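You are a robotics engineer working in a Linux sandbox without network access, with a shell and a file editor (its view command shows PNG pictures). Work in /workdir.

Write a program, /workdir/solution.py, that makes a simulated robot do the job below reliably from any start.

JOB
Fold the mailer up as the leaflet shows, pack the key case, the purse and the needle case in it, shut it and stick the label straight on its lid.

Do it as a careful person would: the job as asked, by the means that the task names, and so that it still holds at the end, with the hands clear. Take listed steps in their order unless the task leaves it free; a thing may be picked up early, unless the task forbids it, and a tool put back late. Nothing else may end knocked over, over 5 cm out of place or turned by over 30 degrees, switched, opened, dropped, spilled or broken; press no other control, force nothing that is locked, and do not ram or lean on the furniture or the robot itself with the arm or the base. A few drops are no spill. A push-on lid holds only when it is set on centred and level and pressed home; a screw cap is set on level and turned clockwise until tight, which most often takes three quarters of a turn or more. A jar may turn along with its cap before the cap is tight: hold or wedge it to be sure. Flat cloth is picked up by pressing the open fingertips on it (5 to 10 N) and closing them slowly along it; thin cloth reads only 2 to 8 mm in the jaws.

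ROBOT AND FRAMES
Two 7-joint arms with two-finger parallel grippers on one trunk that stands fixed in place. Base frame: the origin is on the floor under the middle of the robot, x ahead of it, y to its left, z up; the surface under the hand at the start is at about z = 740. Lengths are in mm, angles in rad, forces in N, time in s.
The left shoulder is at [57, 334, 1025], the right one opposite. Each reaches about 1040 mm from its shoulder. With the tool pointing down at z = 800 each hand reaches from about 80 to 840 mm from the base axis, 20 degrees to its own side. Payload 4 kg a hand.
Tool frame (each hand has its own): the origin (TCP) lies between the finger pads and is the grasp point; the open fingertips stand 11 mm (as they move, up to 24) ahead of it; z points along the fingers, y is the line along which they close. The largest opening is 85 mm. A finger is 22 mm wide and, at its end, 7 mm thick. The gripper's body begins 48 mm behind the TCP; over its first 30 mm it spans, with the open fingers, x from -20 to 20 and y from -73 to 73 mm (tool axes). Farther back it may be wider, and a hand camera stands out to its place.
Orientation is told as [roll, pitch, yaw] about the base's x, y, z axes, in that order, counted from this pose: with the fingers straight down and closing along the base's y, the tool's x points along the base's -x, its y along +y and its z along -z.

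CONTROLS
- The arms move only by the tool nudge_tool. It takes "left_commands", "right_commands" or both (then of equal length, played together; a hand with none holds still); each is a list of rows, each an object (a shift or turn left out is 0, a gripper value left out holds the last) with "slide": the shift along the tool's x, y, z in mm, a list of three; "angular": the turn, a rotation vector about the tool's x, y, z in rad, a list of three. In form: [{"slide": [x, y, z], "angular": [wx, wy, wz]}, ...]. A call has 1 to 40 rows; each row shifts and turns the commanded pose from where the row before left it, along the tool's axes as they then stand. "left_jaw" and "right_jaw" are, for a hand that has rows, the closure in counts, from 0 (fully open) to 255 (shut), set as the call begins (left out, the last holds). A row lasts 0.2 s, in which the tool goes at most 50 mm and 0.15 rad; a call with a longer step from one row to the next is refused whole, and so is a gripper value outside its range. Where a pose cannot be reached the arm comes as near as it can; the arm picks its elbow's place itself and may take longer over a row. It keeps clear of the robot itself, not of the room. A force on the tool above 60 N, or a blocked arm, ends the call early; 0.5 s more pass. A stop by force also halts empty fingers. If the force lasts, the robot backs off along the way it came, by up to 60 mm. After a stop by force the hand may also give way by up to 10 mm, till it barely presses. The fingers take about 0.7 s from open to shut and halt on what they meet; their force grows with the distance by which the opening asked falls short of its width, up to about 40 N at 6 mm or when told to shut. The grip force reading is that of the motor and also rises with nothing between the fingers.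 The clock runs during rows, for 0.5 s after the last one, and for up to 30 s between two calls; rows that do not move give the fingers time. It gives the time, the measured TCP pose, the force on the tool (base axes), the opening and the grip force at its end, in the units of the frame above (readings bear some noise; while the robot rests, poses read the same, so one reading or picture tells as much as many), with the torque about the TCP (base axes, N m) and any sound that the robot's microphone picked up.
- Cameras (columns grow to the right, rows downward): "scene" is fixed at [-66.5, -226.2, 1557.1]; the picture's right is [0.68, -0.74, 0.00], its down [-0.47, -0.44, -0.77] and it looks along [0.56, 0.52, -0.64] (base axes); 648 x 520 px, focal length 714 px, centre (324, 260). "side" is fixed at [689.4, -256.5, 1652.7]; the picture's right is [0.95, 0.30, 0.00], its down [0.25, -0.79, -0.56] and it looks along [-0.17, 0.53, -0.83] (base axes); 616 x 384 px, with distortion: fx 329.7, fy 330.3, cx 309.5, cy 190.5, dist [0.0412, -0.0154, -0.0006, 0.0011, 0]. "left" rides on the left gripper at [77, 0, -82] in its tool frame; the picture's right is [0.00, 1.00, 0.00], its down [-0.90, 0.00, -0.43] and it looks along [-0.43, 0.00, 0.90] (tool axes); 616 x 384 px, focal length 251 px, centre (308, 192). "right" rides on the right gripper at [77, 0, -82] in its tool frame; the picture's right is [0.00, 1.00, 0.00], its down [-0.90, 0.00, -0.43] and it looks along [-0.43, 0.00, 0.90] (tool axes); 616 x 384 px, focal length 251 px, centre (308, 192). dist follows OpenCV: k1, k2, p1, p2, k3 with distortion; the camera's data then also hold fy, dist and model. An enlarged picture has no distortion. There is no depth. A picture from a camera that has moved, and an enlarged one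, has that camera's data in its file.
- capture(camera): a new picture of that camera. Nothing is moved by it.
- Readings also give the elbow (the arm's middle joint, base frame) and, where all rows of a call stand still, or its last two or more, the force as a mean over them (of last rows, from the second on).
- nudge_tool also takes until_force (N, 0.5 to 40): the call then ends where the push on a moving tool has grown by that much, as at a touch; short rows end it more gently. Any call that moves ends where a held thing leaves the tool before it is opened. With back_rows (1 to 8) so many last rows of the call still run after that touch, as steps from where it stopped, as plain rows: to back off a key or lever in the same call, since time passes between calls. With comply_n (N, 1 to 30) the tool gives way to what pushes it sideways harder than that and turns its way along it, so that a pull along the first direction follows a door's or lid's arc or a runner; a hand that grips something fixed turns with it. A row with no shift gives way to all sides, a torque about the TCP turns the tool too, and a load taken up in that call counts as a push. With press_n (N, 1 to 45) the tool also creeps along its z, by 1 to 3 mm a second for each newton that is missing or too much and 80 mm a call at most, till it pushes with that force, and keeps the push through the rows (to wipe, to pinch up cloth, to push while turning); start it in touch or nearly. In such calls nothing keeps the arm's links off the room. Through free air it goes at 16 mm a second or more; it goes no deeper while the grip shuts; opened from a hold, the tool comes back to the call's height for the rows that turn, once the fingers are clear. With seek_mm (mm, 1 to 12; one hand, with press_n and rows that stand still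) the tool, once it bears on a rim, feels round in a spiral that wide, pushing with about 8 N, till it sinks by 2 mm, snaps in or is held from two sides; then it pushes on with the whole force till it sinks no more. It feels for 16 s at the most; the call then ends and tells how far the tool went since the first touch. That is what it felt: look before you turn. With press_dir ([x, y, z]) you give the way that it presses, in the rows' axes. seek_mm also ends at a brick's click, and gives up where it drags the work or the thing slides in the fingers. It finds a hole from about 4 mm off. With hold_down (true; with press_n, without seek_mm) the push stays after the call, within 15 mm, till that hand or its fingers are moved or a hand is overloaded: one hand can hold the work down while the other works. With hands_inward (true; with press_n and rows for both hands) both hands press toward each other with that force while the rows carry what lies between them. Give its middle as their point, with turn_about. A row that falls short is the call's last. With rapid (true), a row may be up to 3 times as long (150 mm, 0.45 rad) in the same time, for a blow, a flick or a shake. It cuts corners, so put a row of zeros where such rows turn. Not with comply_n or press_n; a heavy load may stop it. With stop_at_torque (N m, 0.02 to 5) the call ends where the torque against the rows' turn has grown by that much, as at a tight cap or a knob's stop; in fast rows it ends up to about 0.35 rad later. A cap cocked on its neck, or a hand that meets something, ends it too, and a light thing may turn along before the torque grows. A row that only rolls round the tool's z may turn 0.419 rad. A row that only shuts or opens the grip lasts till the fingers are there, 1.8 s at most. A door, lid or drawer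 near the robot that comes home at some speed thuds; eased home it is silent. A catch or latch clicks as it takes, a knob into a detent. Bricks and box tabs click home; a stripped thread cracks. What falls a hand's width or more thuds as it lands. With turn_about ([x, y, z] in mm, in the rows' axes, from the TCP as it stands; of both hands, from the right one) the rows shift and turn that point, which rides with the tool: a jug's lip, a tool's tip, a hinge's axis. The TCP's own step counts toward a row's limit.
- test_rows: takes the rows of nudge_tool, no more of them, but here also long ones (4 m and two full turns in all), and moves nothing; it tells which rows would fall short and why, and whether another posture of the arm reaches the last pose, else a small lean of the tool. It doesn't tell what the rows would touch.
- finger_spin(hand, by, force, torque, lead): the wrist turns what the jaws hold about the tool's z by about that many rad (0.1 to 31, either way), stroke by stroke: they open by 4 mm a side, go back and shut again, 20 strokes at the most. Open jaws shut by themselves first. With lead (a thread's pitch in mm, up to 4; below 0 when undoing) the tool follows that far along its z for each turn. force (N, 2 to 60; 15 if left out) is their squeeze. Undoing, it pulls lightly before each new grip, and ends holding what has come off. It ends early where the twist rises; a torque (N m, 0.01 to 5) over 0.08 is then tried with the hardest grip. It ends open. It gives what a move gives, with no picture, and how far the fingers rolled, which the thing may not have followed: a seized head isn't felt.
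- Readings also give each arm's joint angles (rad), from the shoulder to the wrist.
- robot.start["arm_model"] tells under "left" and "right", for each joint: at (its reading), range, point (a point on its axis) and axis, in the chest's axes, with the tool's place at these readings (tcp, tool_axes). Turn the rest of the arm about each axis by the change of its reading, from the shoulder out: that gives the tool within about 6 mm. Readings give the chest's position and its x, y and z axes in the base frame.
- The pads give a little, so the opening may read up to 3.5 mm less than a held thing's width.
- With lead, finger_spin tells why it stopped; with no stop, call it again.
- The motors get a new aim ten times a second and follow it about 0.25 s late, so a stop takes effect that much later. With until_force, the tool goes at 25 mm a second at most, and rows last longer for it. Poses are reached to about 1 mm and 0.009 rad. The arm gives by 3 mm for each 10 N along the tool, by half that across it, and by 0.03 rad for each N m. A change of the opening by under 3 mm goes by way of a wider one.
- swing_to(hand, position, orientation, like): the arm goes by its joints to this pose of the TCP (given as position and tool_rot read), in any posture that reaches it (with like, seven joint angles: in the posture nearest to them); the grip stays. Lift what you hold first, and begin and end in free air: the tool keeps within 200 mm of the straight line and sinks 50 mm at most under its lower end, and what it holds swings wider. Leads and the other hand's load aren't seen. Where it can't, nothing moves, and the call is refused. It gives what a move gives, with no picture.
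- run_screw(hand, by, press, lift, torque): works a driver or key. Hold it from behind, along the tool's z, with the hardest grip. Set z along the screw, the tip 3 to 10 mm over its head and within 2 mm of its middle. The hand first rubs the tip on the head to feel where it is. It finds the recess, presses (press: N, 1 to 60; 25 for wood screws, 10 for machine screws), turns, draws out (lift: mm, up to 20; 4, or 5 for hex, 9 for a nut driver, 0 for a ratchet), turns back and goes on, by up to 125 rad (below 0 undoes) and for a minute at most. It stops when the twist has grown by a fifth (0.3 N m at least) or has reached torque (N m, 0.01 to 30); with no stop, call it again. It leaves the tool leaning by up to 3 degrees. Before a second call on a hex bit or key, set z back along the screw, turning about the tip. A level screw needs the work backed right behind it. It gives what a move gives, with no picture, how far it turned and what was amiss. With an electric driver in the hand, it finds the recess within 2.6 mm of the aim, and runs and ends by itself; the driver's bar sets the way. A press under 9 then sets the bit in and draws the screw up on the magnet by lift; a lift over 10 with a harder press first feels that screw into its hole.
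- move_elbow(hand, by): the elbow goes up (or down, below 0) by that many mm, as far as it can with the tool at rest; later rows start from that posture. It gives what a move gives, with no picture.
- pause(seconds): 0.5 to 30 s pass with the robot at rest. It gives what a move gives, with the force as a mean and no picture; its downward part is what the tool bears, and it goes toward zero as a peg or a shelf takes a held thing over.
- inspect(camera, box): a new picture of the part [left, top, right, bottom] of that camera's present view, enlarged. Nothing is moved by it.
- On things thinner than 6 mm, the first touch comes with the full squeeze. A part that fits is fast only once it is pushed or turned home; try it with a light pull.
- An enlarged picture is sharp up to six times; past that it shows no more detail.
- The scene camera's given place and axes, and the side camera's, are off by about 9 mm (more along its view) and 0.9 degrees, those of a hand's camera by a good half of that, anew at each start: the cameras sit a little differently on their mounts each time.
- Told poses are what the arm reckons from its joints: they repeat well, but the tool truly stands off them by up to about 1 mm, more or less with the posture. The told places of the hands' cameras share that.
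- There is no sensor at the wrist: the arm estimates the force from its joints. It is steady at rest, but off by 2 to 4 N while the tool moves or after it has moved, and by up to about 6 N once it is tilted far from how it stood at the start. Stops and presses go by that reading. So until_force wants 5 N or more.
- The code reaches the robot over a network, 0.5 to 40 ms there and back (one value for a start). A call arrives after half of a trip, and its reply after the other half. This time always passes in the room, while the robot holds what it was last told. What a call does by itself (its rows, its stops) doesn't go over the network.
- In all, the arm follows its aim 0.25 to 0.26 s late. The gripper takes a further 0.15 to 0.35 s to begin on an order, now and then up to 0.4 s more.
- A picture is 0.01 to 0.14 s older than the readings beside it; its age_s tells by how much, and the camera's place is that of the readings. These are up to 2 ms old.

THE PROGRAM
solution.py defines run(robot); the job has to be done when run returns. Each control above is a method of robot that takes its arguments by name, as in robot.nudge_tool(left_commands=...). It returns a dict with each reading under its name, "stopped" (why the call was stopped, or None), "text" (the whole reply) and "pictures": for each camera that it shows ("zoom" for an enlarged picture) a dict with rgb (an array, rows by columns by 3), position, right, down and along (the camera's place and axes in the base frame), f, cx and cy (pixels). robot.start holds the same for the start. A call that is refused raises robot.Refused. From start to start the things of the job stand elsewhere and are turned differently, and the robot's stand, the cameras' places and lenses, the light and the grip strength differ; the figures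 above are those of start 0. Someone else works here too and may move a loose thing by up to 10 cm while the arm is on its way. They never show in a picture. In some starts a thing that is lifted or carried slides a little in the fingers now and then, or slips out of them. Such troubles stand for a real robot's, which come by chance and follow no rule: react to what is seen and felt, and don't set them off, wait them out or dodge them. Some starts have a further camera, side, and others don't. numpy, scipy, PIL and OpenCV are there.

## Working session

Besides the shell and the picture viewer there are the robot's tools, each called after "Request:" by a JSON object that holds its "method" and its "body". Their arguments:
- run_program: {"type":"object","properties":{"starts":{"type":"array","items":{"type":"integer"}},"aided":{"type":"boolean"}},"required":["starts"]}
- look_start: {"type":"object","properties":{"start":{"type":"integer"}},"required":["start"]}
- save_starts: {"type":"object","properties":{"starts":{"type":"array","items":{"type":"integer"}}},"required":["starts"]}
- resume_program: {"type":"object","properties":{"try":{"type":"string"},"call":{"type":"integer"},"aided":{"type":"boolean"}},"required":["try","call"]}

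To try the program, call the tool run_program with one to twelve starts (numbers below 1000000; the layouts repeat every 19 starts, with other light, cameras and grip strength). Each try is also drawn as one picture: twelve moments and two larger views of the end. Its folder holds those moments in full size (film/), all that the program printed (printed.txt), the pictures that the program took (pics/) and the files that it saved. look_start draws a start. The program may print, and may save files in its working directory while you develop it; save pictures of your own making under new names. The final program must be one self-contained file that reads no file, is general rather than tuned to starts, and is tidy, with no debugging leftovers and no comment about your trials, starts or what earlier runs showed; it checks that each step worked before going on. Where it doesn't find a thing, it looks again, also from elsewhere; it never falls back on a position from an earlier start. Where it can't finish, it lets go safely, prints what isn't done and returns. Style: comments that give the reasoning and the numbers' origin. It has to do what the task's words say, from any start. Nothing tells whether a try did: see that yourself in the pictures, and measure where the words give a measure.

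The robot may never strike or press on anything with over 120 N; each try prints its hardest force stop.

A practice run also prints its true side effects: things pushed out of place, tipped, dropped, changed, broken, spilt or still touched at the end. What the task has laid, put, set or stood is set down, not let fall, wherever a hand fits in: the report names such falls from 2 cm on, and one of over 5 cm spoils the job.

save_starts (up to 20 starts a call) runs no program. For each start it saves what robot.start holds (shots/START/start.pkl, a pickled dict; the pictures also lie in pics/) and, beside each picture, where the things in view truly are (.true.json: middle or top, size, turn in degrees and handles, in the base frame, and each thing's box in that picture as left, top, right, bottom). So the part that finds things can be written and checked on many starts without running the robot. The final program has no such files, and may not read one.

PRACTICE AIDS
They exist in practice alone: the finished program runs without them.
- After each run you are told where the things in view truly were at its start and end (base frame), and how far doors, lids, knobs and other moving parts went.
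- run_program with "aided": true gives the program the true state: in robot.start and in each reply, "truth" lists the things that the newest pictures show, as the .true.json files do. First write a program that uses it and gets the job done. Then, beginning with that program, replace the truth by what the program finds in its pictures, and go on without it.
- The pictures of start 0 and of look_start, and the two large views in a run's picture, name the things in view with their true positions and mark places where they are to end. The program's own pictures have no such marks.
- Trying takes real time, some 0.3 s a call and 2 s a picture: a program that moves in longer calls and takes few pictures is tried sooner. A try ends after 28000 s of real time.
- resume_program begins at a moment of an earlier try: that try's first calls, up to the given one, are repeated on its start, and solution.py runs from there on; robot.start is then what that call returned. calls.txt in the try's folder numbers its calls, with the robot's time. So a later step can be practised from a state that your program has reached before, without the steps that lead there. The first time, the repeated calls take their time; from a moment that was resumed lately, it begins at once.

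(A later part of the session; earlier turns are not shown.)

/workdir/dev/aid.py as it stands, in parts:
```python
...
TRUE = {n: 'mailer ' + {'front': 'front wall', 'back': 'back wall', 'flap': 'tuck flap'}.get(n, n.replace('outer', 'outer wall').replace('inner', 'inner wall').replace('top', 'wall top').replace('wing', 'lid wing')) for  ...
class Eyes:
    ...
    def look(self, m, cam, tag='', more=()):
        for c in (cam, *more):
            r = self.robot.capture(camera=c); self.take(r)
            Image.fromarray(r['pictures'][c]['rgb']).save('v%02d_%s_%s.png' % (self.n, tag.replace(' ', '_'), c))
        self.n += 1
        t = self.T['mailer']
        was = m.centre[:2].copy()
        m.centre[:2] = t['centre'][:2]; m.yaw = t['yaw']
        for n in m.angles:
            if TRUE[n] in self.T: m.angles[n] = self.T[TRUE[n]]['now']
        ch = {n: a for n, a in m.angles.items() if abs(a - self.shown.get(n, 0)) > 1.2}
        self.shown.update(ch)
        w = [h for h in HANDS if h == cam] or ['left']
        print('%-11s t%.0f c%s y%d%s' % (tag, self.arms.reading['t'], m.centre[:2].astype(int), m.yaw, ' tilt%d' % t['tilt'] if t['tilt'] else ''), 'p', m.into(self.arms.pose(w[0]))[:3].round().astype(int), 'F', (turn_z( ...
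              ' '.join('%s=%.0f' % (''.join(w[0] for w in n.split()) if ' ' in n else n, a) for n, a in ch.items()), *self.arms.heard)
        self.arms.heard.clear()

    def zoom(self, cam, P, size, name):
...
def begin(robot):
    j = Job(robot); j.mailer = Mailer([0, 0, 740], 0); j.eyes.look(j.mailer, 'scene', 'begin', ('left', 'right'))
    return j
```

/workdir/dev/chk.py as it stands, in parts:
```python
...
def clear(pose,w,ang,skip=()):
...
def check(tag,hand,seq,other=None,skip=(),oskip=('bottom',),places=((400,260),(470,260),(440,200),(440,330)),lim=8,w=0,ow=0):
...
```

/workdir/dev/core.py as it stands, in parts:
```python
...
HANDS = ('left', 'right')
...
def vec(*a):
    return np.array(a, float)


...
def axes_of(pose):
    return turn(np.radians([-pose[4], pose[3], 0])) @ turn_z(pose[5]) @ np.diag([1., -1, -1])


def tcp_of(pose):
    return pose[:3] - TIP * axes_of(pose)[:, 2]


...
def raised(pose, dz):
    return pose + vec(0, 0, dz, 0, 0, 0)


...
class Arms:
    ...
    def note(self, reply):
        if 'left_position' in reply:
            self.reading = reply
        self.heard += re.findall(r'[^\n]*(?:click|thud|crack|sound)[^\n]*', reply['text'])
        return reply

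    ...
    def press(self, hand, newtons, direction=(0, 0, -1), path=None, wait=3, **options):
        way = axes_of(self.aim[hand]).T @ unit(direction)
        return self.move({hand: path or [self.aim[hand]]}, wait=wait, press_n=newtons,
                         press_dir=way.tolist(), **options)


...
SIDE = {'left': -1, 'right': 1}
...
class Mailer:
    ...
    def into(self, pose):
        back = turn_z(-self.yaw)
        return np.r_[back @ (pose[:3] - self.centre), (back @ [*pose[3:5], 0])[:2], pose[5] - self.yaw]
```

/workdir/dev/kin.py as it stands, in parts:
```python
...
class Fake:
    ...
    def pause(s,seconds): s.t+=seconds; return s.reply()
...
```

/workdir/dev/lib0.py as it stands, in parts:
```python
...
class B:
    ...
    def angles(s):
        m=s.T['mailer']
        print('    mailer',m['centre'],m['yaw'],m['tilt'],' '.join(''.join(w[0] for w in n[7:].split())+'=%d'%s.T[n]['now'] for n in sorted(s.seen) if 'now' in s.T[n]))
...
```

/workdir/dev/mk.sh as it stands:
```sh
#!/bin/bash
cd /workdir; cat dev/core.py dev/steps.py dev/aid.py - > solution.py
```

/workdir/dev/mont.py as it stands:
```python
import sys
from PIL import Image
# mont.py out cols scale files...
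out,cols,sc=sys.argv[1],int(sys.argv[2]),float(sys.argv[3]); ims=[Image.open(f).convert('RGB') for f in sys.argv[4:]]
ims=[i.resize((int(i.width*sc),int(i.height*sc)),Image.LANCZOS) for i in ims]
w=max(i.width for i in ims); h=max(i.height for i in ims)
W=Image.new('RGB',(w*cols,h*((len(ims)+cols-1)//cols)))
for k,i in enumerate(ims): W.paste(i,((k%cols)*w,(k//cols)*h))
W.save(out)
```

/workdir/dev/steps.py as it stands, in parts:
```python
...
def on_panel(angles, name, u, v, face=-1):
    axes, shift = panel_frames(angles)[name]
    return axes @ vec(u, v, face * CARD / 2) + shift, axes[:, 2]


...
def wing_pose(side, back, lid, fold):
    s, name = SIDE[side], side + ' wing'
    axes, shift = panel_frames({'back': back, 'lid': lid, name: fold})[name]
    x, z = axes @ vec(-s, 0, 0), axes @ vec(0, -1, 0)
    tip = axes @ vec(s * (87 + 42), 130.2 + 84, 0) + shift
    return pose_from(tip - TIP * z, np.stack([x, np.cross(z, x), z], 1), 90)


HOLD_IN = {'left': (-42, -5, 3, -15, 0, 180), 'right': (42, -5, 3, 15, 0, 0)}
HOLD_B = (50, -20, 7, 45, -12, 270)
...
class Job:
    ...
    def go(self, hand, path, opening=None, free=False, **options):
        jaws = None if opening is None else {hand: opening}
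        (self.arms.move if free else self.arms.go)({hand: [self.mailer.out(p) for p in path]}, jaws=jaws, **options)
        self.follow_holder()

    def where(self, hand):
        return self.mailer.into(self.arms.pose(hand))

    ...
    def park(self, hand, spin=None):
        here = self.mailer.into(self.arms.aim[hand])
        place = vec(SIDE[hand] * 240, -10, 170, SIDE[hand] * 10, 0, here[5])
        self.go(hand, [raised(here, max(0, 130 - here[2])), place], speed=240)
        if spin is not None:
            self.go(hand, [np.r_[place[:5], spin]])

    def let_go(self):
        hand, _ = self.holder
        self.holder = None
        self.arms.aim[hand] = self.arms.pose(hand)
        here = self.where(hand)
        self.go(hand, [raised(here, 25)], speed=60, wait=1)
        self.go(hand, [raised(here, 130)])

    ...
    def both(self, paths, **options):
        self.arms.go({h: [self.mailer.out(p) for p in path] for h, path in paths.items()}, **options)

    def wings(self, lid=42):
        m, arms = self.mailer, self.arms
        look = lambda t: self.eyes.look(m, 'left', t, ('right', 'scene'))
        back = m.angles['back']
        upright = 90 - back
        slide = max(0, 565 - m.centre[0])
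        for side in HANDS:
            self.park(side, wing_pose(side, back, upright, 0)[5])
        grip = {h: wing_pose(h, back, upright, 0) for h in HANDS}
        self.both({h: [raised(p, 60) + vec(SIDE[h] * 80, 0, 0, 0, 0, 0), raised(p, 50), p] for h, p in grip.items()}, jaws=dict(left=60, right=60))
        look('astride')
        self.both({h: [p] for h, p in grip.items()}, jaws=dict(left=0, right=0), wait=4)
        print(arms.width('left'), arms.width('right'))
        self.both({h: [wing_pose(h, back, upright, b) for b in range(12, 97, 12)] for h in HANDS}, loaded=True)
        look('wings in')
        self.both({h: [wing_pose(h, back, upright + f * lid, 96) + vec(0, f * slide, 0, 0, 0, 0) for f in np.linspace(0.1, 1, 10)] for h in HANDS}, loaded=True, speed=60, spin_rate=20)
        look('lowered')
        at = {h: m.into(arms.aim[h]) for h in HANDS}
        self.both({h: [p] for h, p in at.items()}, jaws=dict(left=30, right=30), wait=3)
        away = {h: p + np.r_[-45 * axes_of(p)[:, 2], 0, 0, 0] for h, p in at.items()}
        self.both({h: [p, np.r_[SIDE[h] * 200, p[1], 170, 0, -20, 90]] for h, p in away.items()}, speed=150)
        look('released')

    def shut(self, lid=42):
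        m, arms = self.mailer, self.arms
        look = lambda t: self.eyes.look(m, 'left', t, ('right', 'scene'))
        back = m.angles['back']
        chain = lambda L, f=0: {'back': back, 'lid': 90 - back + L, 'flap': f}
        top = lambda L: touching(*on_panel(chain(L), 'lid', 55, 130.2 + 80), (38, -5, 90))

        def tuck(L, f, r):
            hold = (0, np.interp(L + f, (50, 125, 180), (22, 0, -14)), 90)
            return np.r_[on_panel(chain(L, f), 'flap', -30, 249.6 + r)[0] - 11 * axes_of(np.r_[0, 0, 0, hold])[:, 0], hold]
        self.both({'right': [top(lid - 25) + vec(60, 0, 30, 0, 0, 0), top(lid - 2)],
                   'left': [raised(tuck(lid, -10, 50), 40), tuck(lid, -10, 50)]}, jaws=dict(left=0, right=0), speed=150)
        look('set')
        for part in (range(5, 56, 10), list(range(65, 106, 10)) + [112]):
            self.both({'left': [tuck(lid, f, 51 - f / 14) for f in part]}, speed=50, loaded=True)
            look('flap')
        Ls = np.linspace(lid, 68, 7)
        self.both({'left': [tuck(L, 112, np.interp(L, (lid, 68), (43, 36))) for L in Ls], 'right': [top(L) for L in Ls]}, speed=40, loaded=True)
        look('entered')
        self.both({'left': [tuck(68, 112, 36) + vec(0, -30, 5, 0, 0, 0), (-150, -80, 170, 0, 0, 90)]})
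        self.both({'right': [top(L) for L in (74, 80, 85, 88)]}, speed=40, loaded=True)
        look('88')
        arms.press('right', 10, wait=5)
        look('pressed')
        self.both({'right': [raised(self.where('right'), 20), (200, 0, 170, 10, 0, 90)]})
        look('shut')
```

Request:
{"method": "resume_program", "body": {"try": "038_start12", "call": 311, "aided": true}}

```text
start 12: the program ran to its end; ended at 692 s after 93 calls; force stops 0; side effects: none; picture: runs/039_start12/film.png
truly, at the start (base frame, mm): mailer middle [516.0, 251.0, 741.0], turned -89.0 degrees; key case middle [454.0, 633.0, 748.0], turned 70.0 degrees; mailer inside top [520.0, 251.0, 743.0], turned -89.0 degrees; purse middle [682.0, 603.0, 749.0], turned 159.0 degrees; needle case middle [645.0, 478.0, 748.0], turned 106.0 degrees; label middle [651.0, 0.0, 815.0], turned -75.0 degrees; mailer right front ear middle [425.0, 126.0, 741.0], turned to -0.0 degrees (shut 90.0, open 0.0); mailer left inner wall middle [511.0, 459.0, 741.0], turned to 0.0 degrees (shut 90.0, open 0.0); mailer right wall top middle [521.0, 80.0, 741.0], turned to 0.0 degrees (shut 90.0, open 0.0); mailer right inner wall middle [521.0, 43.0, 741.0], turned to 0.0 degrees (shut 90.0, open 0.0); mailer right outer wall middle [520.0, 118.0, 741.0], turned to 0.0 degrees (shut 90.0, open 0.0); mailer left wall top middle [512.0, 421.0, 741.0], turned to 0.0 degrees (shut 90.0, open 0.0); mailer front wall middle [421.0, 248.0, 741.0], turned to 0.0 degrees (shut 90.0, open 0.0); mailer left outer wall middle [513.0, 384.0, 741.0], turned to 0.0 degrees (shut 90.0, open 0.0); mailer left front ear middle [419.0, 371.0, 741.0], turned to -0.0 degrees (shut 90.0, open 0.0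); mailer left back ear middle [608.0, 375.0, 741.0], turned to 0.0 degrees (shut 90.0, open 0.0)
truly, at the end (base frame, mm): mailer middle [499.0, 416.0, 741.0], turned -111.0 degrees; purse middle [498.0, 417.0, 769.0], turned 160.0 degrees; needle case middle [506.0, 410.0, 786.0], turned 161.0 degrees; label middle [650.0, 0.0, 815.0], turned -75.0 degrees; mailer left lid wing middle [556.0, 503.0, 861.0], turned to 54.8 degrees (shut 90.0, open 0.0); mailer tuck flap middle [506.0, 414.0, 950.0], turned to 10.3 degrees (shut 90.0, open 0.0); mailer right lid wing middle [484.0, 313.0, 861.0], turned to 55.3 degrees (shut 90.0, open 0.0); mailer left wall top middle [532.0, 505.0, 810.0], turned to 93.4 degrees (shut 90.0, open 0.0); mailer lid middle [539.0, 401.0, 867.0], turned to 20.4 degrees (shut 90.0, open 0.0); mailer right wall top middle [465.0, 327.0, 810.0], turned to 92.2 degrees (shut 90.0, open 0.0); mailer left front ear middle [500.0, 518.0, 776.0], turned to 89.5 degrees (shut 90.0, open 0.0); mailer left inner wall middle [531.0, 502.0, 776.0], turned to 86.0 degrees (shut 90.0, open 0.0); mailer left outer wall middle [534.0, 509.0, 776.0], turned to 89.6 degrees (shut 90.0, open 0.0); mailer left back ear middle [565.0, 493.0, 775.0], turned to 89.5 degrees (shut 90.0, open 0.0); mailer right outer wall middle [464.0, 324.0, 776.0], turned to 89.6 degrees (shut 90.0, open 0.0); mailer front wall middle [440.0, 439.0, 776.0], turned to 88.0 degrees (shut 90.0, open 0.0)
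truly, parts that move: mailer right front ear turns from 90 (shut) to 0 (open) degrees: -0 at the start, -0 to 89.5 on the way, 89.5 at the end; mailer left inner wall turns from 90 (shut) to 0 (open) degrees: 0 at the start, 0 to 139.1 on the way, 86 at the end; mailer right wall top turns from 90 (shut) to 0 (open) degrees: 0 at the start, 0 to 94.2 on the way, 92.2 at the end; mailer right inner wall turns from 90 (shut) to 0 (open) degrees: 0 at the start, 0 to 126 on the way, 86.9 at the end; mailer right outer wall turns from 90 (shut) to 0 (open) degrees: 0 at the start, 0 to 90.4 on the way, 89.6 at the end; mailer left wall top turns from 90 (shut) to 0 (open) degrees: 0 at the start, -0.4 to 95 on the way, 93.4 at the end; mailer front wall turns from 90 (shut) to 0 (open) degrees: 0 at the start, 0 to 88.1 on the way, 88 at the end; mailer left outer wall turns from 90 (shut) to 0 (open) degrees: 0 at the start, 0 to 90.4 on the way, 89.6 at the end
-10  129] F [0 1 2] 
47.6 {'name': 'key case', 'centre': [460.0, 459.0, 875.0], 'size': [95.0, 48.0, 17.0], 'yaw': -2.0, 'tilt': 0, 'foot_top_z': [867.0, 884.0]}
   STOP stopped in row 4 (left hand): the force on the tool changed by as much as was asked; the commanded pose now li
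packed      t597 c[463 269] y-92 p [  0  -7 120] F [0 2 2] front=88
{'name': 'key case', 'centre': [468.0, 268.0, 751.0], 'size': [95.0, 48.0, 17.0], 'yaw': -2.0, 'tilt': 0, 'foot_top_z': [743.0, 760.0]}
over item   t602 c[463 269] y-92 p [-341  206   32] F [0 2 2] 
purse 52.0 39.2
carried     t609 c[463 269] y-92 p [-190  -10  130] F [2 1 2] 
52.0 {'name': 'purse', 'centre': [459.0, 459.0, 877.0], 'size': [76.0, 52.0, 18.0], 'yaw': 178.0, 'tilt': 0, 'foot_top_z': [868.0, 886.0]}
   STOP stopped in row 4 (left hand): the force on the tool changed by as much as was asked; the commanded pose now li
packed      t617 c[463 269] y-92 p [  0  -7 120] F [1 1 2] 
{'name': 'purse', 'centre': [469.0, 270.0, 769.0], 'size': [76.0, 52.0, 18.0], 'yaw': 178.0, 'tilt': 0, 'foot_top_z': [760.0, 778.0]}
over item   t622 c[463 269] y-92 p [-215  174   32] F [-1  1  1] 
needle case 40.1 39.4
carried     t630 c[463 269] y-92 p [-191  -11  129] F [-1  4  0] 
40.1 {'name': 'needle case', 'centre': [459.0, 460.0, 873.0], 'size': [70.0, 40.0, 16.0], 'yaw': 178.0, 'tilt': 0, 'foot_top_z': [865.0, 882.0]}
   STOP stopped in row 4 (left hand): the force on the tool changed by as much as was asked; the commanded pose now li
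packed      t638 c[463 269] y-92 p [  0  -7 120] F [1 2 0] 
{'name': 'needle case', 'centre': [469.0, 268.0, 786.0], 'size': [70.0, 40.0, 16.0], 'yaw': 178.0, 'tilt': 0, 'foot_top_z': [778.0, 794.0]}
astride     t650 c[463 269] y-92 p [-129   66  154] F [-1  1 -1] 
2.7 2.7
wings in    t657 c[462 269] y-92 p [-83  25 154] F [-2  1  2] lid=4 lw=96 rw=96
lowered     t662 c[567 265] y-92 p [-83 -24 106] F [-2  3  2] lid=43
released    t668 c[566 266] y-92 p [-199  -54  171] F [1 3 2] lw=55 rw=55
set         t672 c[551 302] y-94 p [  7 -33 208] F [-1  0  2] back=89 lid=21 flap=6
flap        t675 c[550 306] y-95 p [-24 -72 156] F [1 2 0] flap=10
flap        t677 c[550 306] y-95 p [-30 -46 120] F [-1  1  0] 
entered     t680 c[534 353] y-104 p [ 20 -35  79] F [-3 -1  4] flap=48 rw=80
88          t687 c[499 415] y-111 p [-94 -43 172] F [-1  2  0] flap=10 rw=59
pressed     t689 c[499 416] y-111 p [-93 -43 172] F [-1  3  0] rw=62
shut        t691 c[499 416] y-111 p [-93 -42 172] F [-1  2  1] rw=55
```

```bash
cd /workdir; ls runs/039_start12 | grep ^v | tail -32 | tr '\n' ' '; tail -62 runs/039_start12/calls.txt | grep nudge | tr '\n' ';'; R=runs/039_start12; python3 dev/mont.py tmp/a.png 3 0.85 $R/v*wings_in_scene.png $R/v*lowered_scene.png $R/v*released_scene.png $R/v*lowered_left.png $R/v*lowered_right.png $R/v*released_left.png
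```

```text
v10_astride_right.png v10_astride_scene.png v11_wings_in_left.png v11_wings_in_right.png v11_wings_in_scene.png v12_lowered_left.png v12_lowered_right.png v12_lowered_scene.png v13_released_left.png v13_released_right.png v13_released_scene.png v14_set_left.png v14_set_right.png v14_set_scene.png v15_flap_left.png v15_flap_right.png v15_flap_scene.png v16_flap_left.png v16_flap_right.png v16_flap_scene.png v17_entered_left.png v17_entered_right.png v17_entered_scene.png v18_88_left.png v18_88_right.png v18_88_scene.png v19_pressed_left.png v19_pressed_right.png v19_pressed_scene.png v20_shut_left.png v20_shut_right.png v20_shut_scene.png 343 623.8 s nudge_tool;344 625.9 s nudge_tool;345 627.3 s nudge_tool;346 630.4 s nudge_tool;348 633.2 s nudge_tool;349 634.8 s nudge_tool;350 636.7 s nudge_tool;351 638.3 s nudge_tool;353 640.3 s nudge_tool;354 642.0 s nudge_tool;355 643.8 s nudge_tool;356 644.7 s nudge_tool;357 647.4 s nudge_tool;358 649.8 s nudge_tool;362 652.8 s nudge_tool;363 656.6 s nudge_tool;367 662.1 s nudge_tool;371 665.0 s nudge_tool;372 668.5 s nudge_tool;376 671.6 s nudge_tool;380 674.7 s nudge_tool;384 677.0 s nudge_tool;388 680.5 s nudge_tool;392 683.6 s nudge_tool;393 686.6 s nudge_tool;397 688.9 s nudge_tool;401 691.3 s nudge_tool;
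```

View /workdir/tmp/a.png

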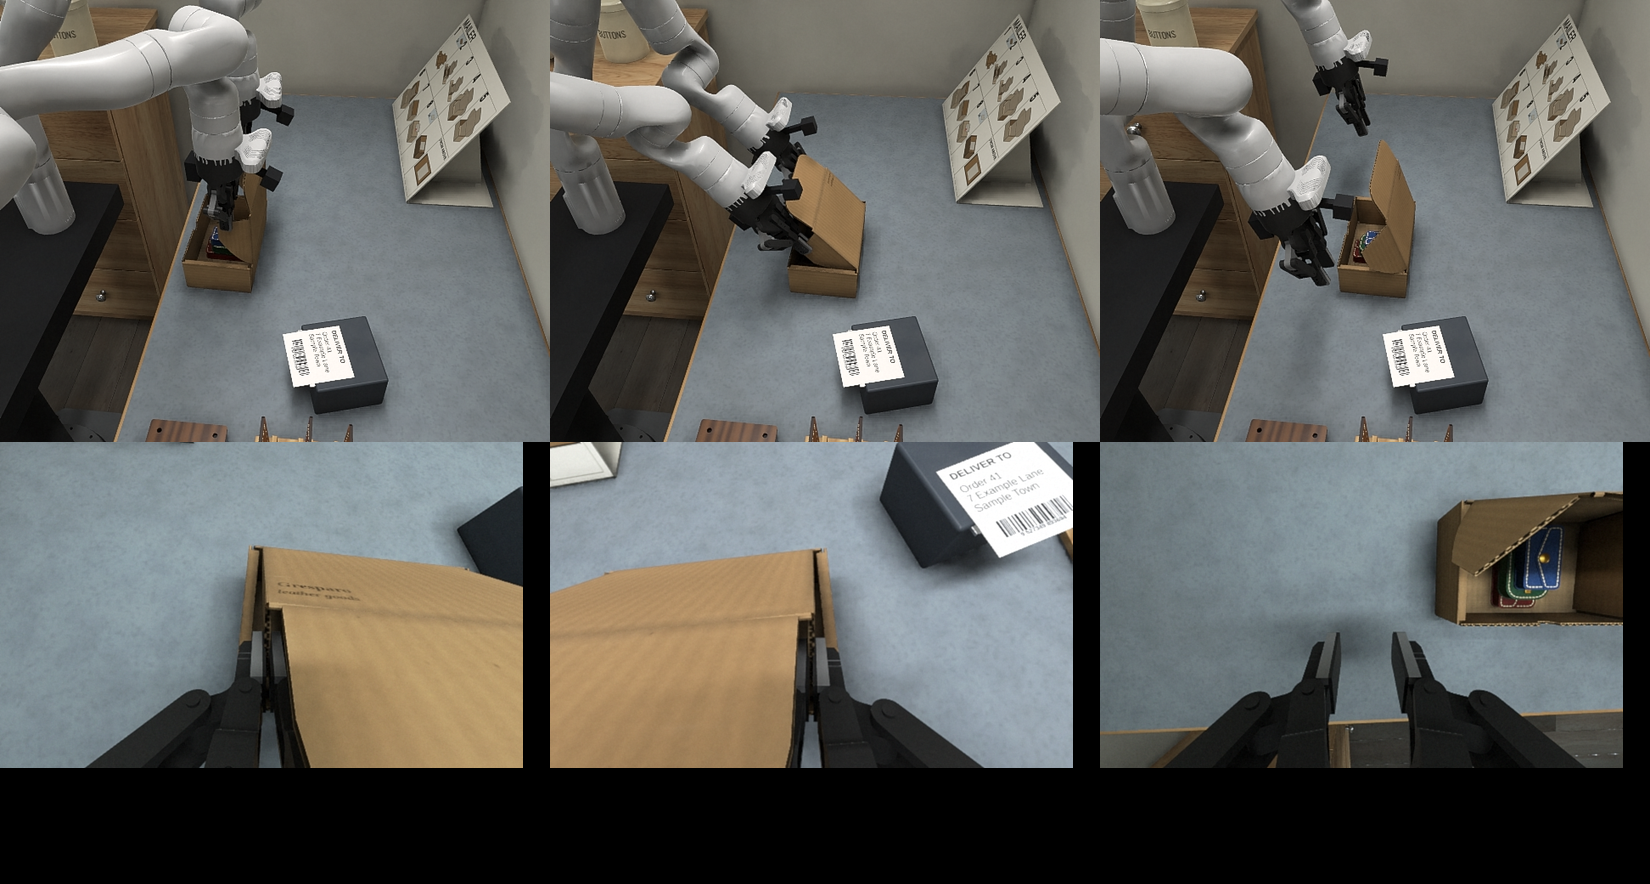

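```bash
cd /workdir; python3 - <<'EOF'
s=open('dev/steps.py').read()
a=s.index("        self.both({h: [wing_pose(h, back, upright + f * lid"); b=s.index("    def shut(")
s=s[:a]+'''        self.lower(back, lid)

    def lower(self, back, lid):
        m, arms = self.mailer, self.arms
        look = lambda t: self.eyes.look(m, 'left', t, ('right', 'scene'))
        slide = max(0, 585 - m.centre[0])
        pose = lambda h, L, v: wing_pose(h, back, 90 - back + L, 96) + vec(0, v, 0, 0, 0, 0)
        self.both({h: [pose(h, f * lid, f * slide) for f in np.linspace(0.1, 1, 10)] for h in HANDS}, loaded=True, speed=60, spin_rate=20)
        arms.note(arms.robot.pause(seconds=6))
        look('lowered')
        at = {h: m.into(arms.aim[h]) for h in HANDS}
        self.both({h: [p] for h, p in at.items()}, jaws=dict(left=24, right=24), wait=3)
        look('opened')
        away = {h: p + np.r_[-40 * axes_of(p)[:, 2], 0, 0, 0] for h, p in at.items()}
        self.both({h: [p] for h, p in away.items()}, speed=100)
        look('back')
        self.both({h: [p + vec(SIDE[h] * 110, 0, 0, 0, 0, 0), np.r_[SIDE[h] * 200, p[1], 190, 0, -10, 90]] for h, p in away.items()}, speed=150)
        look('released')

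'''+s[b:]
s=s.replace("        slide = max(0, 565 - m.centre[0])\n","")
s=s.replace("""    def shut(self, lid=42):
        m, arms = self.mailer, self.arms
""","""    def shut(self):
        m, arms = self.mailer, self.arms
        lid = m.angles['lid'] + m.angles['back'] - 90
        assert lid > 38
""")
s=s.replace("[top(lid - 25) + vec(60, 0, 30, 0, 0, 0), top(lid - 2)]","[top(lid - 25) + vec(70, 0, 40, 0, 0, 0), top(lid - 15), top(lid - 2)]")
s=s.replace("[raised(tuck(lid, -10, 50), 40), tuck(lid, -10, 50)]","[raised(tuck(lid, -10, 50), 30) + vec(-120, 0, 0, 0, 0, 0), raised(tuck(lid, -10, 50), 30), tuck(lid, -10, 50)]")
open('dev/steps.py','w').write(s)
EOF
dev/mk.sh <<'EOF'
def run(robot):
    j=begin(robot); m=j.mailer; arms=j.arms
    arms.aim['right']=arms.pose('right',0); arms.aim['left']=arms.pose('left',0)
    m.angles['back']=86.1; j.eyes.T.setdefault('mailer back wall',{'now':86.1})
    j.lower(86.1,52)
    j.shut()
EOF
```

```text
(no output)
```

Request:
{"method": "resume_program", "body": {"try": "039_start12", "call": 366, "aided": true}}

```text
start 12: the program crashed; ended at 675 s after 13 calls; force stops 0; side effects: none; picture: runs/040_start12/film.png
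truly, at the start (base frame, mm): mailer middle [516.0, 251.0, 741.0], turned -89.0 degrees; key case middle [454.0, 633.0, 748.0], turned 70.0 degrees; mailer inside top [520.0, 251.0, 743.0], turned -89.0 degrees; purse middle [682.0, 603.0, 749.0], turned 159.0 degrees; needle case middle [645.0, 478.0, 748.0], turned 106.0 degrees; label middle [651.0, 0.0, 815.0], turned -75.0 degrees; mailer right front ear middle [425.0, 126.0, 741.0], turned to -0.0 degrees (shut 90.0, open 0.0); mailer left inner wall middle [511.0, 459.0, 741.0], turned to 0.0 degrees (shut 90.0, open 0.0); mailer right wall top middle [521.0, 80.0, 741.0], turned to 0.0 degrees (shut 90.0, open 0.0); mailer right inner wall middle [521.0, 43.0, 741.0], turned to 0.0 degrees (shut 90.0, open 0.0); mailer right outer wall middle [520.0, 118.0, 741.0], turned to 0.0 degrees (shut 90.0, open 0.0); mailer left wall top middle [512.0, 421.0, 741.0], turned to 0.0 degrees (shut 90.0, open 0.0); mailer front wall middle [421.0, 248.0, 741.0], turned to 0.0 degrees (shut 90.0, open 0.0); mailer left outer wall middle [513.0, 384.0, 741.0], turned to 0.0 degrees (shut 90.0, open 0.0); mailer left front ear middle [419.0, 371.0, 741.0], turned to -0.0 degrees (shut 90.0, open 0.0); mailer left back ear middle [608.0, 375.0, 741.0], turned to 0.0 degrees (shut 90.0, open 0.0)
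truly, at the end (base frame, mm): mailer middle [588.0, 265.0, 741.0], turned -92.0 degrees; key case middle [583.0, 265.0, 751.0], turned -2.0 degrees; mailer inside top [592.0, 265.0, 743.0], turned -92.0 degrees; purse middle [585.0, 266.0, 769.0], turned 178.0 degrees; needle case middle [590.0, 265.0, 786.0], turned 177.0 degrees; label middle [650.0, 0.0, 815.0], turned -75.0 degrees; mailer left lid wing middle [599.0, 353.0, 846.0], turned to 86.8 degrees (shut 90.0, open 0.0); mailer left wall top middle [592.0, 361.0, 810.0], turned to 93.4 degrees (shut 90.0, open 0.0); mailer right lid wing middle [592.0, 177.0, 846.0], turned to 86.8 degrees (shut 90.0, open 0.0); mailer left front ear middle [557.0, 362.0, 776.0], turned to 89.5 degrees (shut 90.0, open 0.0); mailer right wall top middle [584.0, 170.0, 810.0], turned to 92.7 degrees (shut 90.0, open 0.0); mailer right front ear middle [549.0, 172.0, 776.0], turned to 89.5 degrees (shut 90.0, open 0.0); mailer left inner wall middle [592.0, 357.0, 776.0], turned to 86.0 degrees (shut 90.0, open 0.0); mailer left outer wall middle [592.0, 364.0, 776.0], turned to 89.6 degrees (shut 90.0, open 0.0); mailer right inner wall middle [584.0, 174.0, 776.0], turned to 86.7 degrees (shut 90.0, open 0.0); mailer right outer wall middle [584.0, 167.0, 776.0], turned to 89.6 degrees (shut 90.0, open 0.0)
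truly, parts that move: mailer right front ear turns from 90 (shut) to 0 (open) degrees: -0 at the start, -0 to 89.5 on the way, 89.5 at the end; mailer left inner wall turns from 90 (shut) to 0 (open) degrees: 0 at the start, 0 to 86 on the way, 86 at the end; mailer right wall top turns from 90 (shut) to 0 (open) degrees: 0 at the start, 0 to 93 on the way, 92.7 at the end; mailer right inner wall turns from 90 (shut) to 0 (open) degrees: 0 at the start, 0 to 86.7 on the way, 86.7 at the end; mailer right outer wall turns from 90 (shut) to 0 (open) degrees: 0 at the start, 0 to 89.6 on the way, 89.6 at the end; mailer left wall top turns from 90 (shut) to 0 (open) degrees: 0 at the start, 0 to 93.7 on the way, 93.4 at the end; mailer front wall turns from 90 (shut) to 0 (open) degrees: 0 at the start, 0 to 88.1 on the way, 88.1 at the end; mailer left outer wall turns from 90 (shut) to 0 (open) degrees: 0 at the start, 0 to 89.6 on the way, 89.6 at the end
begin       t657 c[462 269] y-92 p [-83  25 154] F [-2  1  2] lid=4 flap=10 lo=90 lt=94 li=86 lbe=90 lw=96 ro=90 rt=93 ri=86 rbe=90 rw=96
lowered     t671 c[588 265] y-92 p [-83 -29  89] F [-4  1  4] front=88 back=86 lid=53
opened      t673 c[588 265] y-92 p [-81 -29  90] F [-1  1  3] lfe=90 lw=87 rfe=90 rw=87
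   STOP out of reach
Traceback (most recent call last):
  File "solution.py", line 703, in run
    j.lower(86.1,52)
    ~~~~~~~^^^^^^^^^
  File "solution.py", line 618, in lower
    self.both({h: [p] for h, p in away.items()}, speed=100)
    ~~~~~~~~~^^^^^^^^^^^^^^^^^^^^^^^^^^^^^^^^^^^^^^^^^^^^^^
  File "solution.py", line 588, in both
    self.arms.go({h: [self.mailer.out(p) for p in path] for h, path in paths.items()}, **options)
    ~~~~~~~~~~~~^^^^^^^^^^^^^^^^^^^^^^^^^^^^^^^^^^^^^^^^^^^^^^^^^^^^^^^^^^^^^^^^^^^^^^^^^^^^^^^^^
  File "solution.py", line 183, in go
    raise Failed('a move was stopped: ' + stopped[:90])
<run_path>.Failed: a move was stopped: out of reach
```

```bash
cd /workdir; python3 - <<'EOF'
s=open('dev/steps.py').read()
s=s.replace("np.r_[-40 * axes_of(p)[:, 2], 0, 0, 0]","np.r_[-21 * axes_of(p)[:, 2], 0, 0, 0]").replace("585 - m.centre[0]","600 - m.centre[0]")
open('dev/steps.py','w').write(s)
s=open('dev/aid.py').read()
s=s.replace("        self.arms.heard.clear()","        self.arms.heard.clear()\n        if getattr(self,'watch',0): print('      items v', [round(m.into(np.r_[self.T[k]['centre'],0,0,0])[1]) for k in ('key case','purse','needle case') if k in self.T])")
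open('dev/aid.py','w').write(s)
EOF
dev/mk.sh <<'EOF'
def run(robot):
    j=begin(robot); m=j.mailer; arms=j.arms; j.eyes.watch=1
    arms.aim['right']=arms.pose('right',0); arms.aim['left']=arms.pose('left',0)
    m.angles['back']=86.1; j.eyes.look(m,'left','again',('right',))
    j.lower(86.1,49)
    j.shut()
EOF
```

```text
(no output)
```

Request:
{"method": "resume_program", "body": {"try": "039_start12", "call": 366, "aided": true}}

```text
start 12: the program crashed; ended at 680 s after 22 calls; force stops 0; side effects: none; picture: runs/041_start12/film.png
truly, at the start (base frame, mm): mailer middle [516.0, 251.0, 741.0], turned -89.0 degrees; key case middle [454.0, 633.0, 748.0], turned 70.0 degrees; mailer inside top [520.0, 251.0, 743.0], turned -89.0 degrees; purse middle [682.0, 603.0, 749.0], turned 159.0 degrees; needle case middle [645.0, 478.0, 748.0], turned 106.0 degrees; label middle [651.0, 0.0, 815.0], turned -75.0 degrees; mailer right front ear middle [425.0, 126.0, 741.0], turned to -0.0 degrees (shut 90.0, open 0.0); mailer left inner wall middle [511.0, 459.0, 741.0], turned to 0.0 degrees (shut 90.0, open 0.0); mailer right wall top middle [521.0, 80.0, 741.0], turned to 0.0 degrees (shut 90.0, open 0.0); mailer right inner wall middle [521.0, 43.0, 741.0], turned to 0.0 degrees (shut 90.0, open 0.0); mailer right outer wall middle [520.0, 118.0, 741.0], turned to 0.0 degrees (shut 90.0, open 0.0); mailer left wall top middle [512.0, 421.0, 741.0], turned to 0.0 degrees (shut 90.0, open 0.0); mailer front wall middle [421.0, 248.0, 741.0], turned to 0.0 degrees (shut 90.0, open 0.0); mailer left outer wall middle [513.0, 384.0, 741.0], turned to 0.0 degrees (shut 90.0, open 0.0); mailer left front ear middle [419.0, 371.0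, 741.0], turned to -0.0 degrees (shut 90.0, open 0.0); mailer left back ear middle [608.0, 375.0, 741.0], turned to 0.0 degrees (shut 90.0, open 0.0)
truly, at the end (base frame, mm): mailer middle [602.0, 264.0, 741.0], turned -92.0 degrees; key case middle [599.0, 264.0, 751.0], turned -2.0 degrees; purse middle [600.0, 265.0, 769.0], turned 178.0 degrees; needle case middle [604.0, 263.0, 786.0], turned 178.0 degrees; label middle [650.0, 0.0, 815.0], turned -75.0 degrees; mailer right lid wing middle [607.0, 176.0, 845.0], turned to 86.9 degrees (shut 90.0, open 0.0); mailer left lid wing middle [612.0, 352.0, 845.0], turned to 86.9 degrees (shut 90.0, open 0.0); mailer right wall top middle [600.0, 169.0, 810.0], turned to 92.8 degrees (shut 90.0, open 0.0); mailer left wall top middle [605.0, 359.0, 810.0], turned to 93.5 degrees (shut 90.0, open 0.0); mailer tuck flap middle [575.0, 265.0, 930.0], turned to 9.2 degrees (shut 90.0, open 0.0); mailer right outer wall middle [599.0, 166.0, 776.0], turned to 89.6 degrees (shut 90.0, open 0.0); mailer left outer wall middle [605.0, 363.0, 776.0], turned to 89.6 degrees (shut 90.0, open 0.0); mailer right inner wall middle [600.0, 173.0, 776.0], turned to 86.6 degrees (shut 90.0, open 0.0); mailer left inner wall middle [605.0, 355.0, 776.0], turned to 85.9 degrees (shut 90.0, open 0.0); mailer lid middle [631.0, 263.0, 860.0], turned to 36.3 degrees (shut 90.0, open 0.0); label feeder middle [686.0, 9.0, 777.0], turned -75.0 degrees
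truly, parts that move: mailer right front ear turns from 90 (shut) to 0 (open) degrees: -0 at the start, -0 to 89.5 on the way, 89.5 at the end; mailer left inner wall turns from 90 (shut) to 0 (open) degrees: 0 at the start, 0 to 85.9 on the way, 85.9 at the end; mailer right wall top turns from 90 (shut) to 0 (open) degrees: 0 at the start, 0 to 93 on the way, 92.8 at the end; mailer right inner wall turns from 90 (shut) to 0 (open) degrees: 0 at the start, 0 to 86.6 on the way, 86.6 at the end; mailer right outer wall turns from 90 (shut) to 0 (open) degrees: 0 at the start, 0 to 89.6 on the way, 89.6 at the end; mailer left wall top turns from 90 (shut) to 0 (open) degrees: 0 at the start, 0 to 93.7 on the way, 93.5 at the end; mailer front wall turns from 90 (shut) to 0 (open) degrees: 0 at the start, 0 to 88.1 on the way, 88.1 at the end; mailer left outer wall turns from 90 (shut) to 0 (open) degrees: 0 at the start, 0 to 89.6 on the way, 89.6 at the end
begin       t657 c[462 269] y-92 p [-83  25 154] F [-2  1  2] lid=4 flap=10 lo=90 lt=94 li=86 lbe=90 lw=96 rt=93 ri=86 rbe=90 rw=96
again       t657 c[462 269] y-92 p [-83  25 154] F [-2  1  2] back=86
      items v [4, 6, 5]
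lowered     t670 c[603 265] y-92 p [-82 -28  94] F [-2  1  4] front=88 lid=50 ro=90
      items v [-4, -3, 1]
opened      t673 c[603 265] y-92 p [-81 -28  95] F [0 1 2] lid=36 lfe=90 lw=87 rfe=90 rw=87
      items v [-4, -3, 1]
back        t674 c[603 265] y-92 p [-81 -44 108] F [0 1 2] 
      items v [-4, -3, 1]
released    t679 c[602 264] y-92 p [-201  -43  190] F [1 1 2] 
      items v [-3, -2, 2]
Traceback (most recent call last):
  File "solution.py", line 705, in run
    j.shut()
    ~~~~~~^^
  File "solution.py", line 626, in shut
    assert lid > 38
           ^^^^^^^^
AssertionError
```

```bash
cd /workdir
python3 - <<'EOF'
s=open('dev/steps.py').read()
s=s[:s.index("    def shut(self)")]+'''    def shut(self):
        m, arms = self.mailer, self.arms
        look = lambda t: self.eyes.look(m, 'left', t, ('right', 'scene'))
        back = m.angles['back']
        self.park('right', 0)
        self.go('right', [raised(vec(*HOLD_WALL), 40), raised(vec(*HOLD_WALL), 5)], 70)
        arms.press('right', 20, hold_down=True)
        self.holder = 'right', arms.pose('right')[:2]
        look('holding')
        path = tuck_path(back, m.angles['lid'] + back - 90, m.angles['flap'])
        path = [p for p, _ in path]
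        off = path[0] + np.r_[-25 * axes_of(path[0])[:, 2], 0, 0, 0]
        self.go('left', [off + vec(-120, 0, 10, 0, 0, 0), off], 0)
        look('set')
        for part in (path[:4], path[4:8], path[8:12], path[12:]):
            self.go('left', part, speed=40, loaded=True)
            look('flap')
        self.go('left', [path[-1] + vec(0, -25, 5, 0, 0, 0), (0, -85, 135, 0, -10, 90)], speed=120)
        look('free')
        self.go('left', [(0, -35, 135, 0, -10, 90), (0, -35, 80, 0, -10, 90)], speed=60)
        look('80')
        arms.press('left', 10, wait=5)
        look('pressed')
        self.go('left', [raised(self.where('left'), 30), (-200, 0, 170, -10, 0, 90)])
        self.let_go()
        self.park('right')
        look('shut')
'''
s=s.replace('''HOLD_IN = {''','''def tuck_path(back, lid, flap):
    legs = [(np.interp(f, (flap, 45, 112), (lid, 47, 50)), f) for f in np.linspace(flap, 112, 12)]
    legs += [(56, 112), (62, 111), (67, 109), (72, 106)]
    path = []
    for L, f in legs:
        angles = {'back': back, 'lid': 90 - back + L, 'flap': f}
        hold = (0, -np.interp(L + f, (125, 165), (35, 18)), 90)
        axes = axes_of(np.r_[0, 0, 0, hold])
        if L + f < 125:
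            tip = on_panel(angles, 'flap', 0, 311.5, 0)[0] - 1.5 * axes[:, 2]
        else:
            tip = on_panel(angles, 'flap', 0, 249.6 + np.interp(L + f, (125, 162), (51, 34)))[0] - 11 * axes[:, 0]
        path.append((np.r_[tip, hold], angles))
    return path


HOLD_WALL = (99.5, 0, 65, 25, 0, 0)
HOLD_IN = {''')
open('dev/steps.py','w').write(s)
EOF
cat > tmp/c6.py <<'EOF'
import sys; sys.path[:0]=['/workdir/dev']
from chk import *
exec(open('/workdir/dev/steps.py').read().split('class Job')[0])
B={'front':89,'back':87,'left wing':89,'right wing':89}
for s in HANDS:
    B.update({s+' front ear':90,s+' back ear':90,s+' outer':90,s+' top':90,s+' inner':90})
seq=[(p,dict(B,**a),0,vec(*HOLD_WALL)) for p,a in tuck_path(87,32,9)]
print(np.array([s[0] for s in seq]).round())
check('tuck','left',seq,skip=('flap',),oskip=(),places=((600,250),(600,300)),lim=15,ow=70)
print(tcp_of(vec(*HOLD_WALL))+axes_of(vec(*HOLD_WALL))[:,2]*(24-13*(70/85)**2.2))
EOF
python3 tmp/c6.py
```

```text
[[  0. -40. 219.   0. -35.  90.]
 [  0. -56. 204.   0. -35.  90.]
 [  0. -69. 187.   0. -35.  90.]
 [  0. -79. 168.   0. -35.  90.]
 [  0. -85. 149.   0. -35.  90.]
 [  0. -84. 138.   0. -35.  90.]
 [  0. -81. 127.   0. -35.  90.]
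 [  0. -77. 117.   0. -35.  90.]
 [ -0. -70. 112.   0. -32.  90.]
 [ -0. -62. 110.   0. -28.  90.]
 [ -0. -55. 110.   0. -23.  90.]
 [ -0. -49. 111.   0. -19.  90.]
 [ -0. -53. 101.   0. -18.  90.]
 [ -0. -57.  89.   0. -18.  90.]
 [ -0. -59.  80.   0. -18.  90.]
 [ -0. -62.  70.   0. -18.  90.]]
tuck -> lid:11(link1@15.0) flap:10(link1@15.0) O:lid:5(pad@15.0) O:flap:11(pad@14.0) O:right outer:2(pad@0.0) O:right top:2(pad@0.0) O:right inner:5(pad@0.0) O:right front ear:6(pad@0.0) O:right back ear:6(pad@15.0) O:right wing:4(pad@13.0) front:2(pad@15.0)
[103.08414576   0.          72.68622539]
```

```bash
cd /workdir; sed -i 's/(56, 112), (62, 111), (67, 109), (72, 106)/(56, 112), (62, 111), (66, 109), (70, 107)/' dev/steps.py; grep -c . runs/041_start12/calls.txt; tail -4 runs/041_start12/calls.txt
dev/mk.sh <<'EOF'
def run(robot):
    j=begin(robot); m=j.mailer; arms=j.arms; j.eyes.watch=1
    arms.aim['right']=arms.pose('right',0); arms.aim['left']=arms.pose('left',0)
    for n,a in (('back',86.1),('lid',36.3),('flap',9.2)): j.eyes.T.setdefault(TRUE[n],{'now':a}); m.angles[n]=a
    j.shut()
EOF
```

```text
388
385 679.2 s nudge_tool
386 679.3 s capture
387 679.5 s capture
388 679.7 s capture
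```

Request:
{"method": "resume_program", "body": {"try": "041_start12", "call": 388, "aided": true}}

```text
start 12: the program ran to its end; ended at 719 s after 50 calls; force stops 0; side effects: none; picture: runs/042_start12/film.png
truly, at the start (base frame, mm): mailer middle [516.0, 251.0, 741.0], turned -89.0 degrees; key case middle [454.0, 633.0, 748.0], turned 70.0 degrees; mailer inside top [520.0, 251.0, 743.0], turned -89.0 degrees; purse middle [682.0, 603.0, 749.0], turned 159.0 degrees; needle case middle [645.0, 478.0, 748.0], turned 106.0 degrees; label middle [651.0, 0.0, 815.0], turned -75.0 degrees; mailer right front ear middle [425.0, 126.0, 741.0], turned to -0.0 degrees (shut 90.0, open 0.0); mailer left inner wall middle [511.0, 459.0, 741.0], turned to 0.0 degrees (shut 90.0, open 0.0); mailer right wall top middle [521.0, 80.0, 741.0], turned to 0.0 degrees (shut 90.0, open 0.0); mailer right inner wall middle [521.0, 43.0, 741.0], turned to 0.0 degrees (shut 90.0, open 0.0); mailer right outer wall middle [520.0, 118.0, 741.0], turned to 0.0 degrees (shut 90.0, open 0.0); mailer left wall top middle [512.0, 421.0, 741.0], turned to 0.0 degrees (shut 90.0, open 0.0); mailer front wall middle [421.0, 248.0, 741.0], turned to 0.0 degrees (shut 90.0, open 0.0); mailer left outer wall middle [513.0, 384.0, 741.0], turned to 0.0 degrees (shut 90.0, open 0.0); mailer left front ear middle [419.0, 371.0, 741.0], turned to -0.0 degrees (shut 90.0, open 0.0); mailer left back ear middle [608.0, 375.0, 741.0], turned to 0.0 degrees (shut 90.0, open 0.0)
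truly, at the end (base frame, mm): mailer middle [601.0, 273.0, 741.0], turned -92.0 degrees; key case middle [598.0, 273.0, 751.0], turned -2.0 degrees; purse middle [599.0, 274.0, 769.0], turned 178.0 degrees; needle case middle [603.0, 272.0, 786.0], turned 178.0 degrees; label middle [650.0, 0.0, 815.0], turned -75.0 degrees; mailer left lid wing middle [627.0, 374.0, 860.0], turned to 55.9 degrees (shut 90.0, open 0.0); mailer left wall top middle [604.0, 368.0, 810.0], turned to 93.4 degrees (shut 90.0, open 0.0); mailer right lid wing middle [621.0, 171.0, 860.0], turned to 56.2 degrees (shut 90.0, open 0.0); mailer left outer wall middle [604.0, 371.0, 776.0], turned to 89.6 degrees (shut 90.0, open 0.0); mailer left inner wall middle [604.0, 364.0, 776.0], turned to 86.0 degrees (shut 90.0, open 0.0); label feeder middle [686.0, 9.0, 777.0], turned -75.0 degrees; mailer left front ear middle [569.0, 369.0, 776.0], turned to 89.5 degrees (shut 90.0, open 0.0); mailer tuck flap middle [594.0, 273.0, 932.0], turned to 53.1 degrees (shut 90.0, open 0.0); mailer right wall top middle [599.0, 178.0, 810.0], turned to 92.6 degrees (shut 90.0, open 0.0); mailer lid middle [644.0, 272.0, 867.0], turned to 21.3 degrees (shut 90.0, open 0.0); mailer right outer wall middle [598.0, 174.0, 776.0], turned to 89.6 degrees (shut 90.0, open 0.0)
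truly, parts that move: mailer right front ear turns from 90 (shut) to 0 (open) degrees: -0 at the start, -0 to 90 on the way, 89.5 at the end; mailer left inner wall turns from 90 (shut) to 0 (open) degrees: 0 at the start, 0 to 86 on the way, 86 at the end; mailer right wall top turns from 90 (shut) to 0 (open) degrees: 0 at the start, 0 to 93 on the way, 92.6 at the end; mailer right inner wall turns from 90 (shut) to 0 (open) degrees: 0 at the start, 0 to 86.8 on the way, 86.8 at the end; mailer right outer wall turns from 90 (shut) to 0 (open) degrees: 0 at the start, 0 to 90.4 on the way, 89.6 at the end; mailer left wall top turns from 90 (shut) to 0 (open) degrees: 0 at the start, 0 to 93.7 on the way, 93.4 at the end; mailer front wall turns from 90 (shut) to 0 (open) degrees: 0 at the start, 0 to 88.1 on the way, 88 at the end; mailer left outer wall turns from 90 (shut) to 0 (open) degrees: 0 at the start, 0 to 89.6 on the way, 89.6 at the end
begin       t680 c[602 264] y-92 p [-200  -43  190] F [-1  1  3] lid=36 flap=9 lo=90 lt=94 li=86 lbe=90 lw=87 ro=90 rt=93 ri=87 rbe=90 rw=87
holding     t687 c[602 264] y-92 p [-200  -43  190] F [0 1 1] front=88 back=89 rw=88
      items v [-3, -2, 2]
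set         t691 c[603 264] y-92 p [ -1 -55 240] F [0 1 3] rfe=90
      items v [-4, -3, 1]
flap        t695 c[603 264] y-92 p [ -1 -80 168] F [2 1 3] lid=44 flap=40 lfe=90
      items v [-4, -2, 1]
flap        t698 c[603 265] y-92 p [  1 -78 118] F [ 0 -1  4] lid=48 flap=77 lw=88
      items v [-4, -2, 1]
flap        t700 c[603 265] y-92 p [ -1 -49 114] F [ 0 -1  4] lid=42 flap=112
      items v [-4, -2, 2]
flap        t703 c[603 265] y-92 p [  0 -62  75] F [0 2 0] lid=28 flap=59 lw=84 rw=86
      items v [-3, -2, 2]
free        t706 c[603 265] y-92 p [ -1 -86 136] F [2 0 2] 
      items v [-3, -2, 2]
80          t709 c[603 265] y-92 p [  1 -36  80] F [0 2 1] lid=22 flap=105 lw=56 rw=81
      items v [-3, -2, 2]
pressed     t711 c[603 265] y-92 p [  0 -36  64] F [-1  1  3] lid=19 flap=69 rw=79
      items v [-3, -2, 2]
   STOP stopped in row 3 (right hand): the held thing left the tool; the commanded pose is now the measured one
shut        t718 c[601 273] y-92 p [-192    4  169] F [1 3 1] lid=21 flap=53 rw=56
      items v [-3, -2, 2]
```

```bash
cd /workdir; R=runs/042_start12; python3 dev/mont.py tmp/a.png 3 0.85 $R/v04_flap_right.png $R/v05_flap_right.png $R/v06_flap_right.png $R/v04_flap_left.png $R/v05_flap_left.png $R/v06_flap_left.png; grep nudge $R/calls.txt | tail -22 | tr '\n' ';'
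```

```text
363 656.6 s nudge_tool;372 663.7 s nudge_tool;377 672.8 s nudge_tool;381 674.4 s nudge_tool;385 679.2 s nudge_tool;392 681.6 s nudge_tool;393 683.2 s nudge_tool;394 685.2 s nudge_tool;395 687.2 s nudge_tool;399 691.0 s nudge_tool;403 694.8 s nudge_tool;407 697.8 s nudge_tool;411 700.5 s nudge_tool;415 703.3 s nudge_tool;419 705.5 s nudge_tool;423 708.6 s nudge_tool;427 711.0 s nudge_tool;431 713.5 s nudge_tool;432 714.5 s nudge_tool;433 715.8 s nudge_tool;434 717.0 s nudge_tool;435 718.3 s nudge_tool;
```

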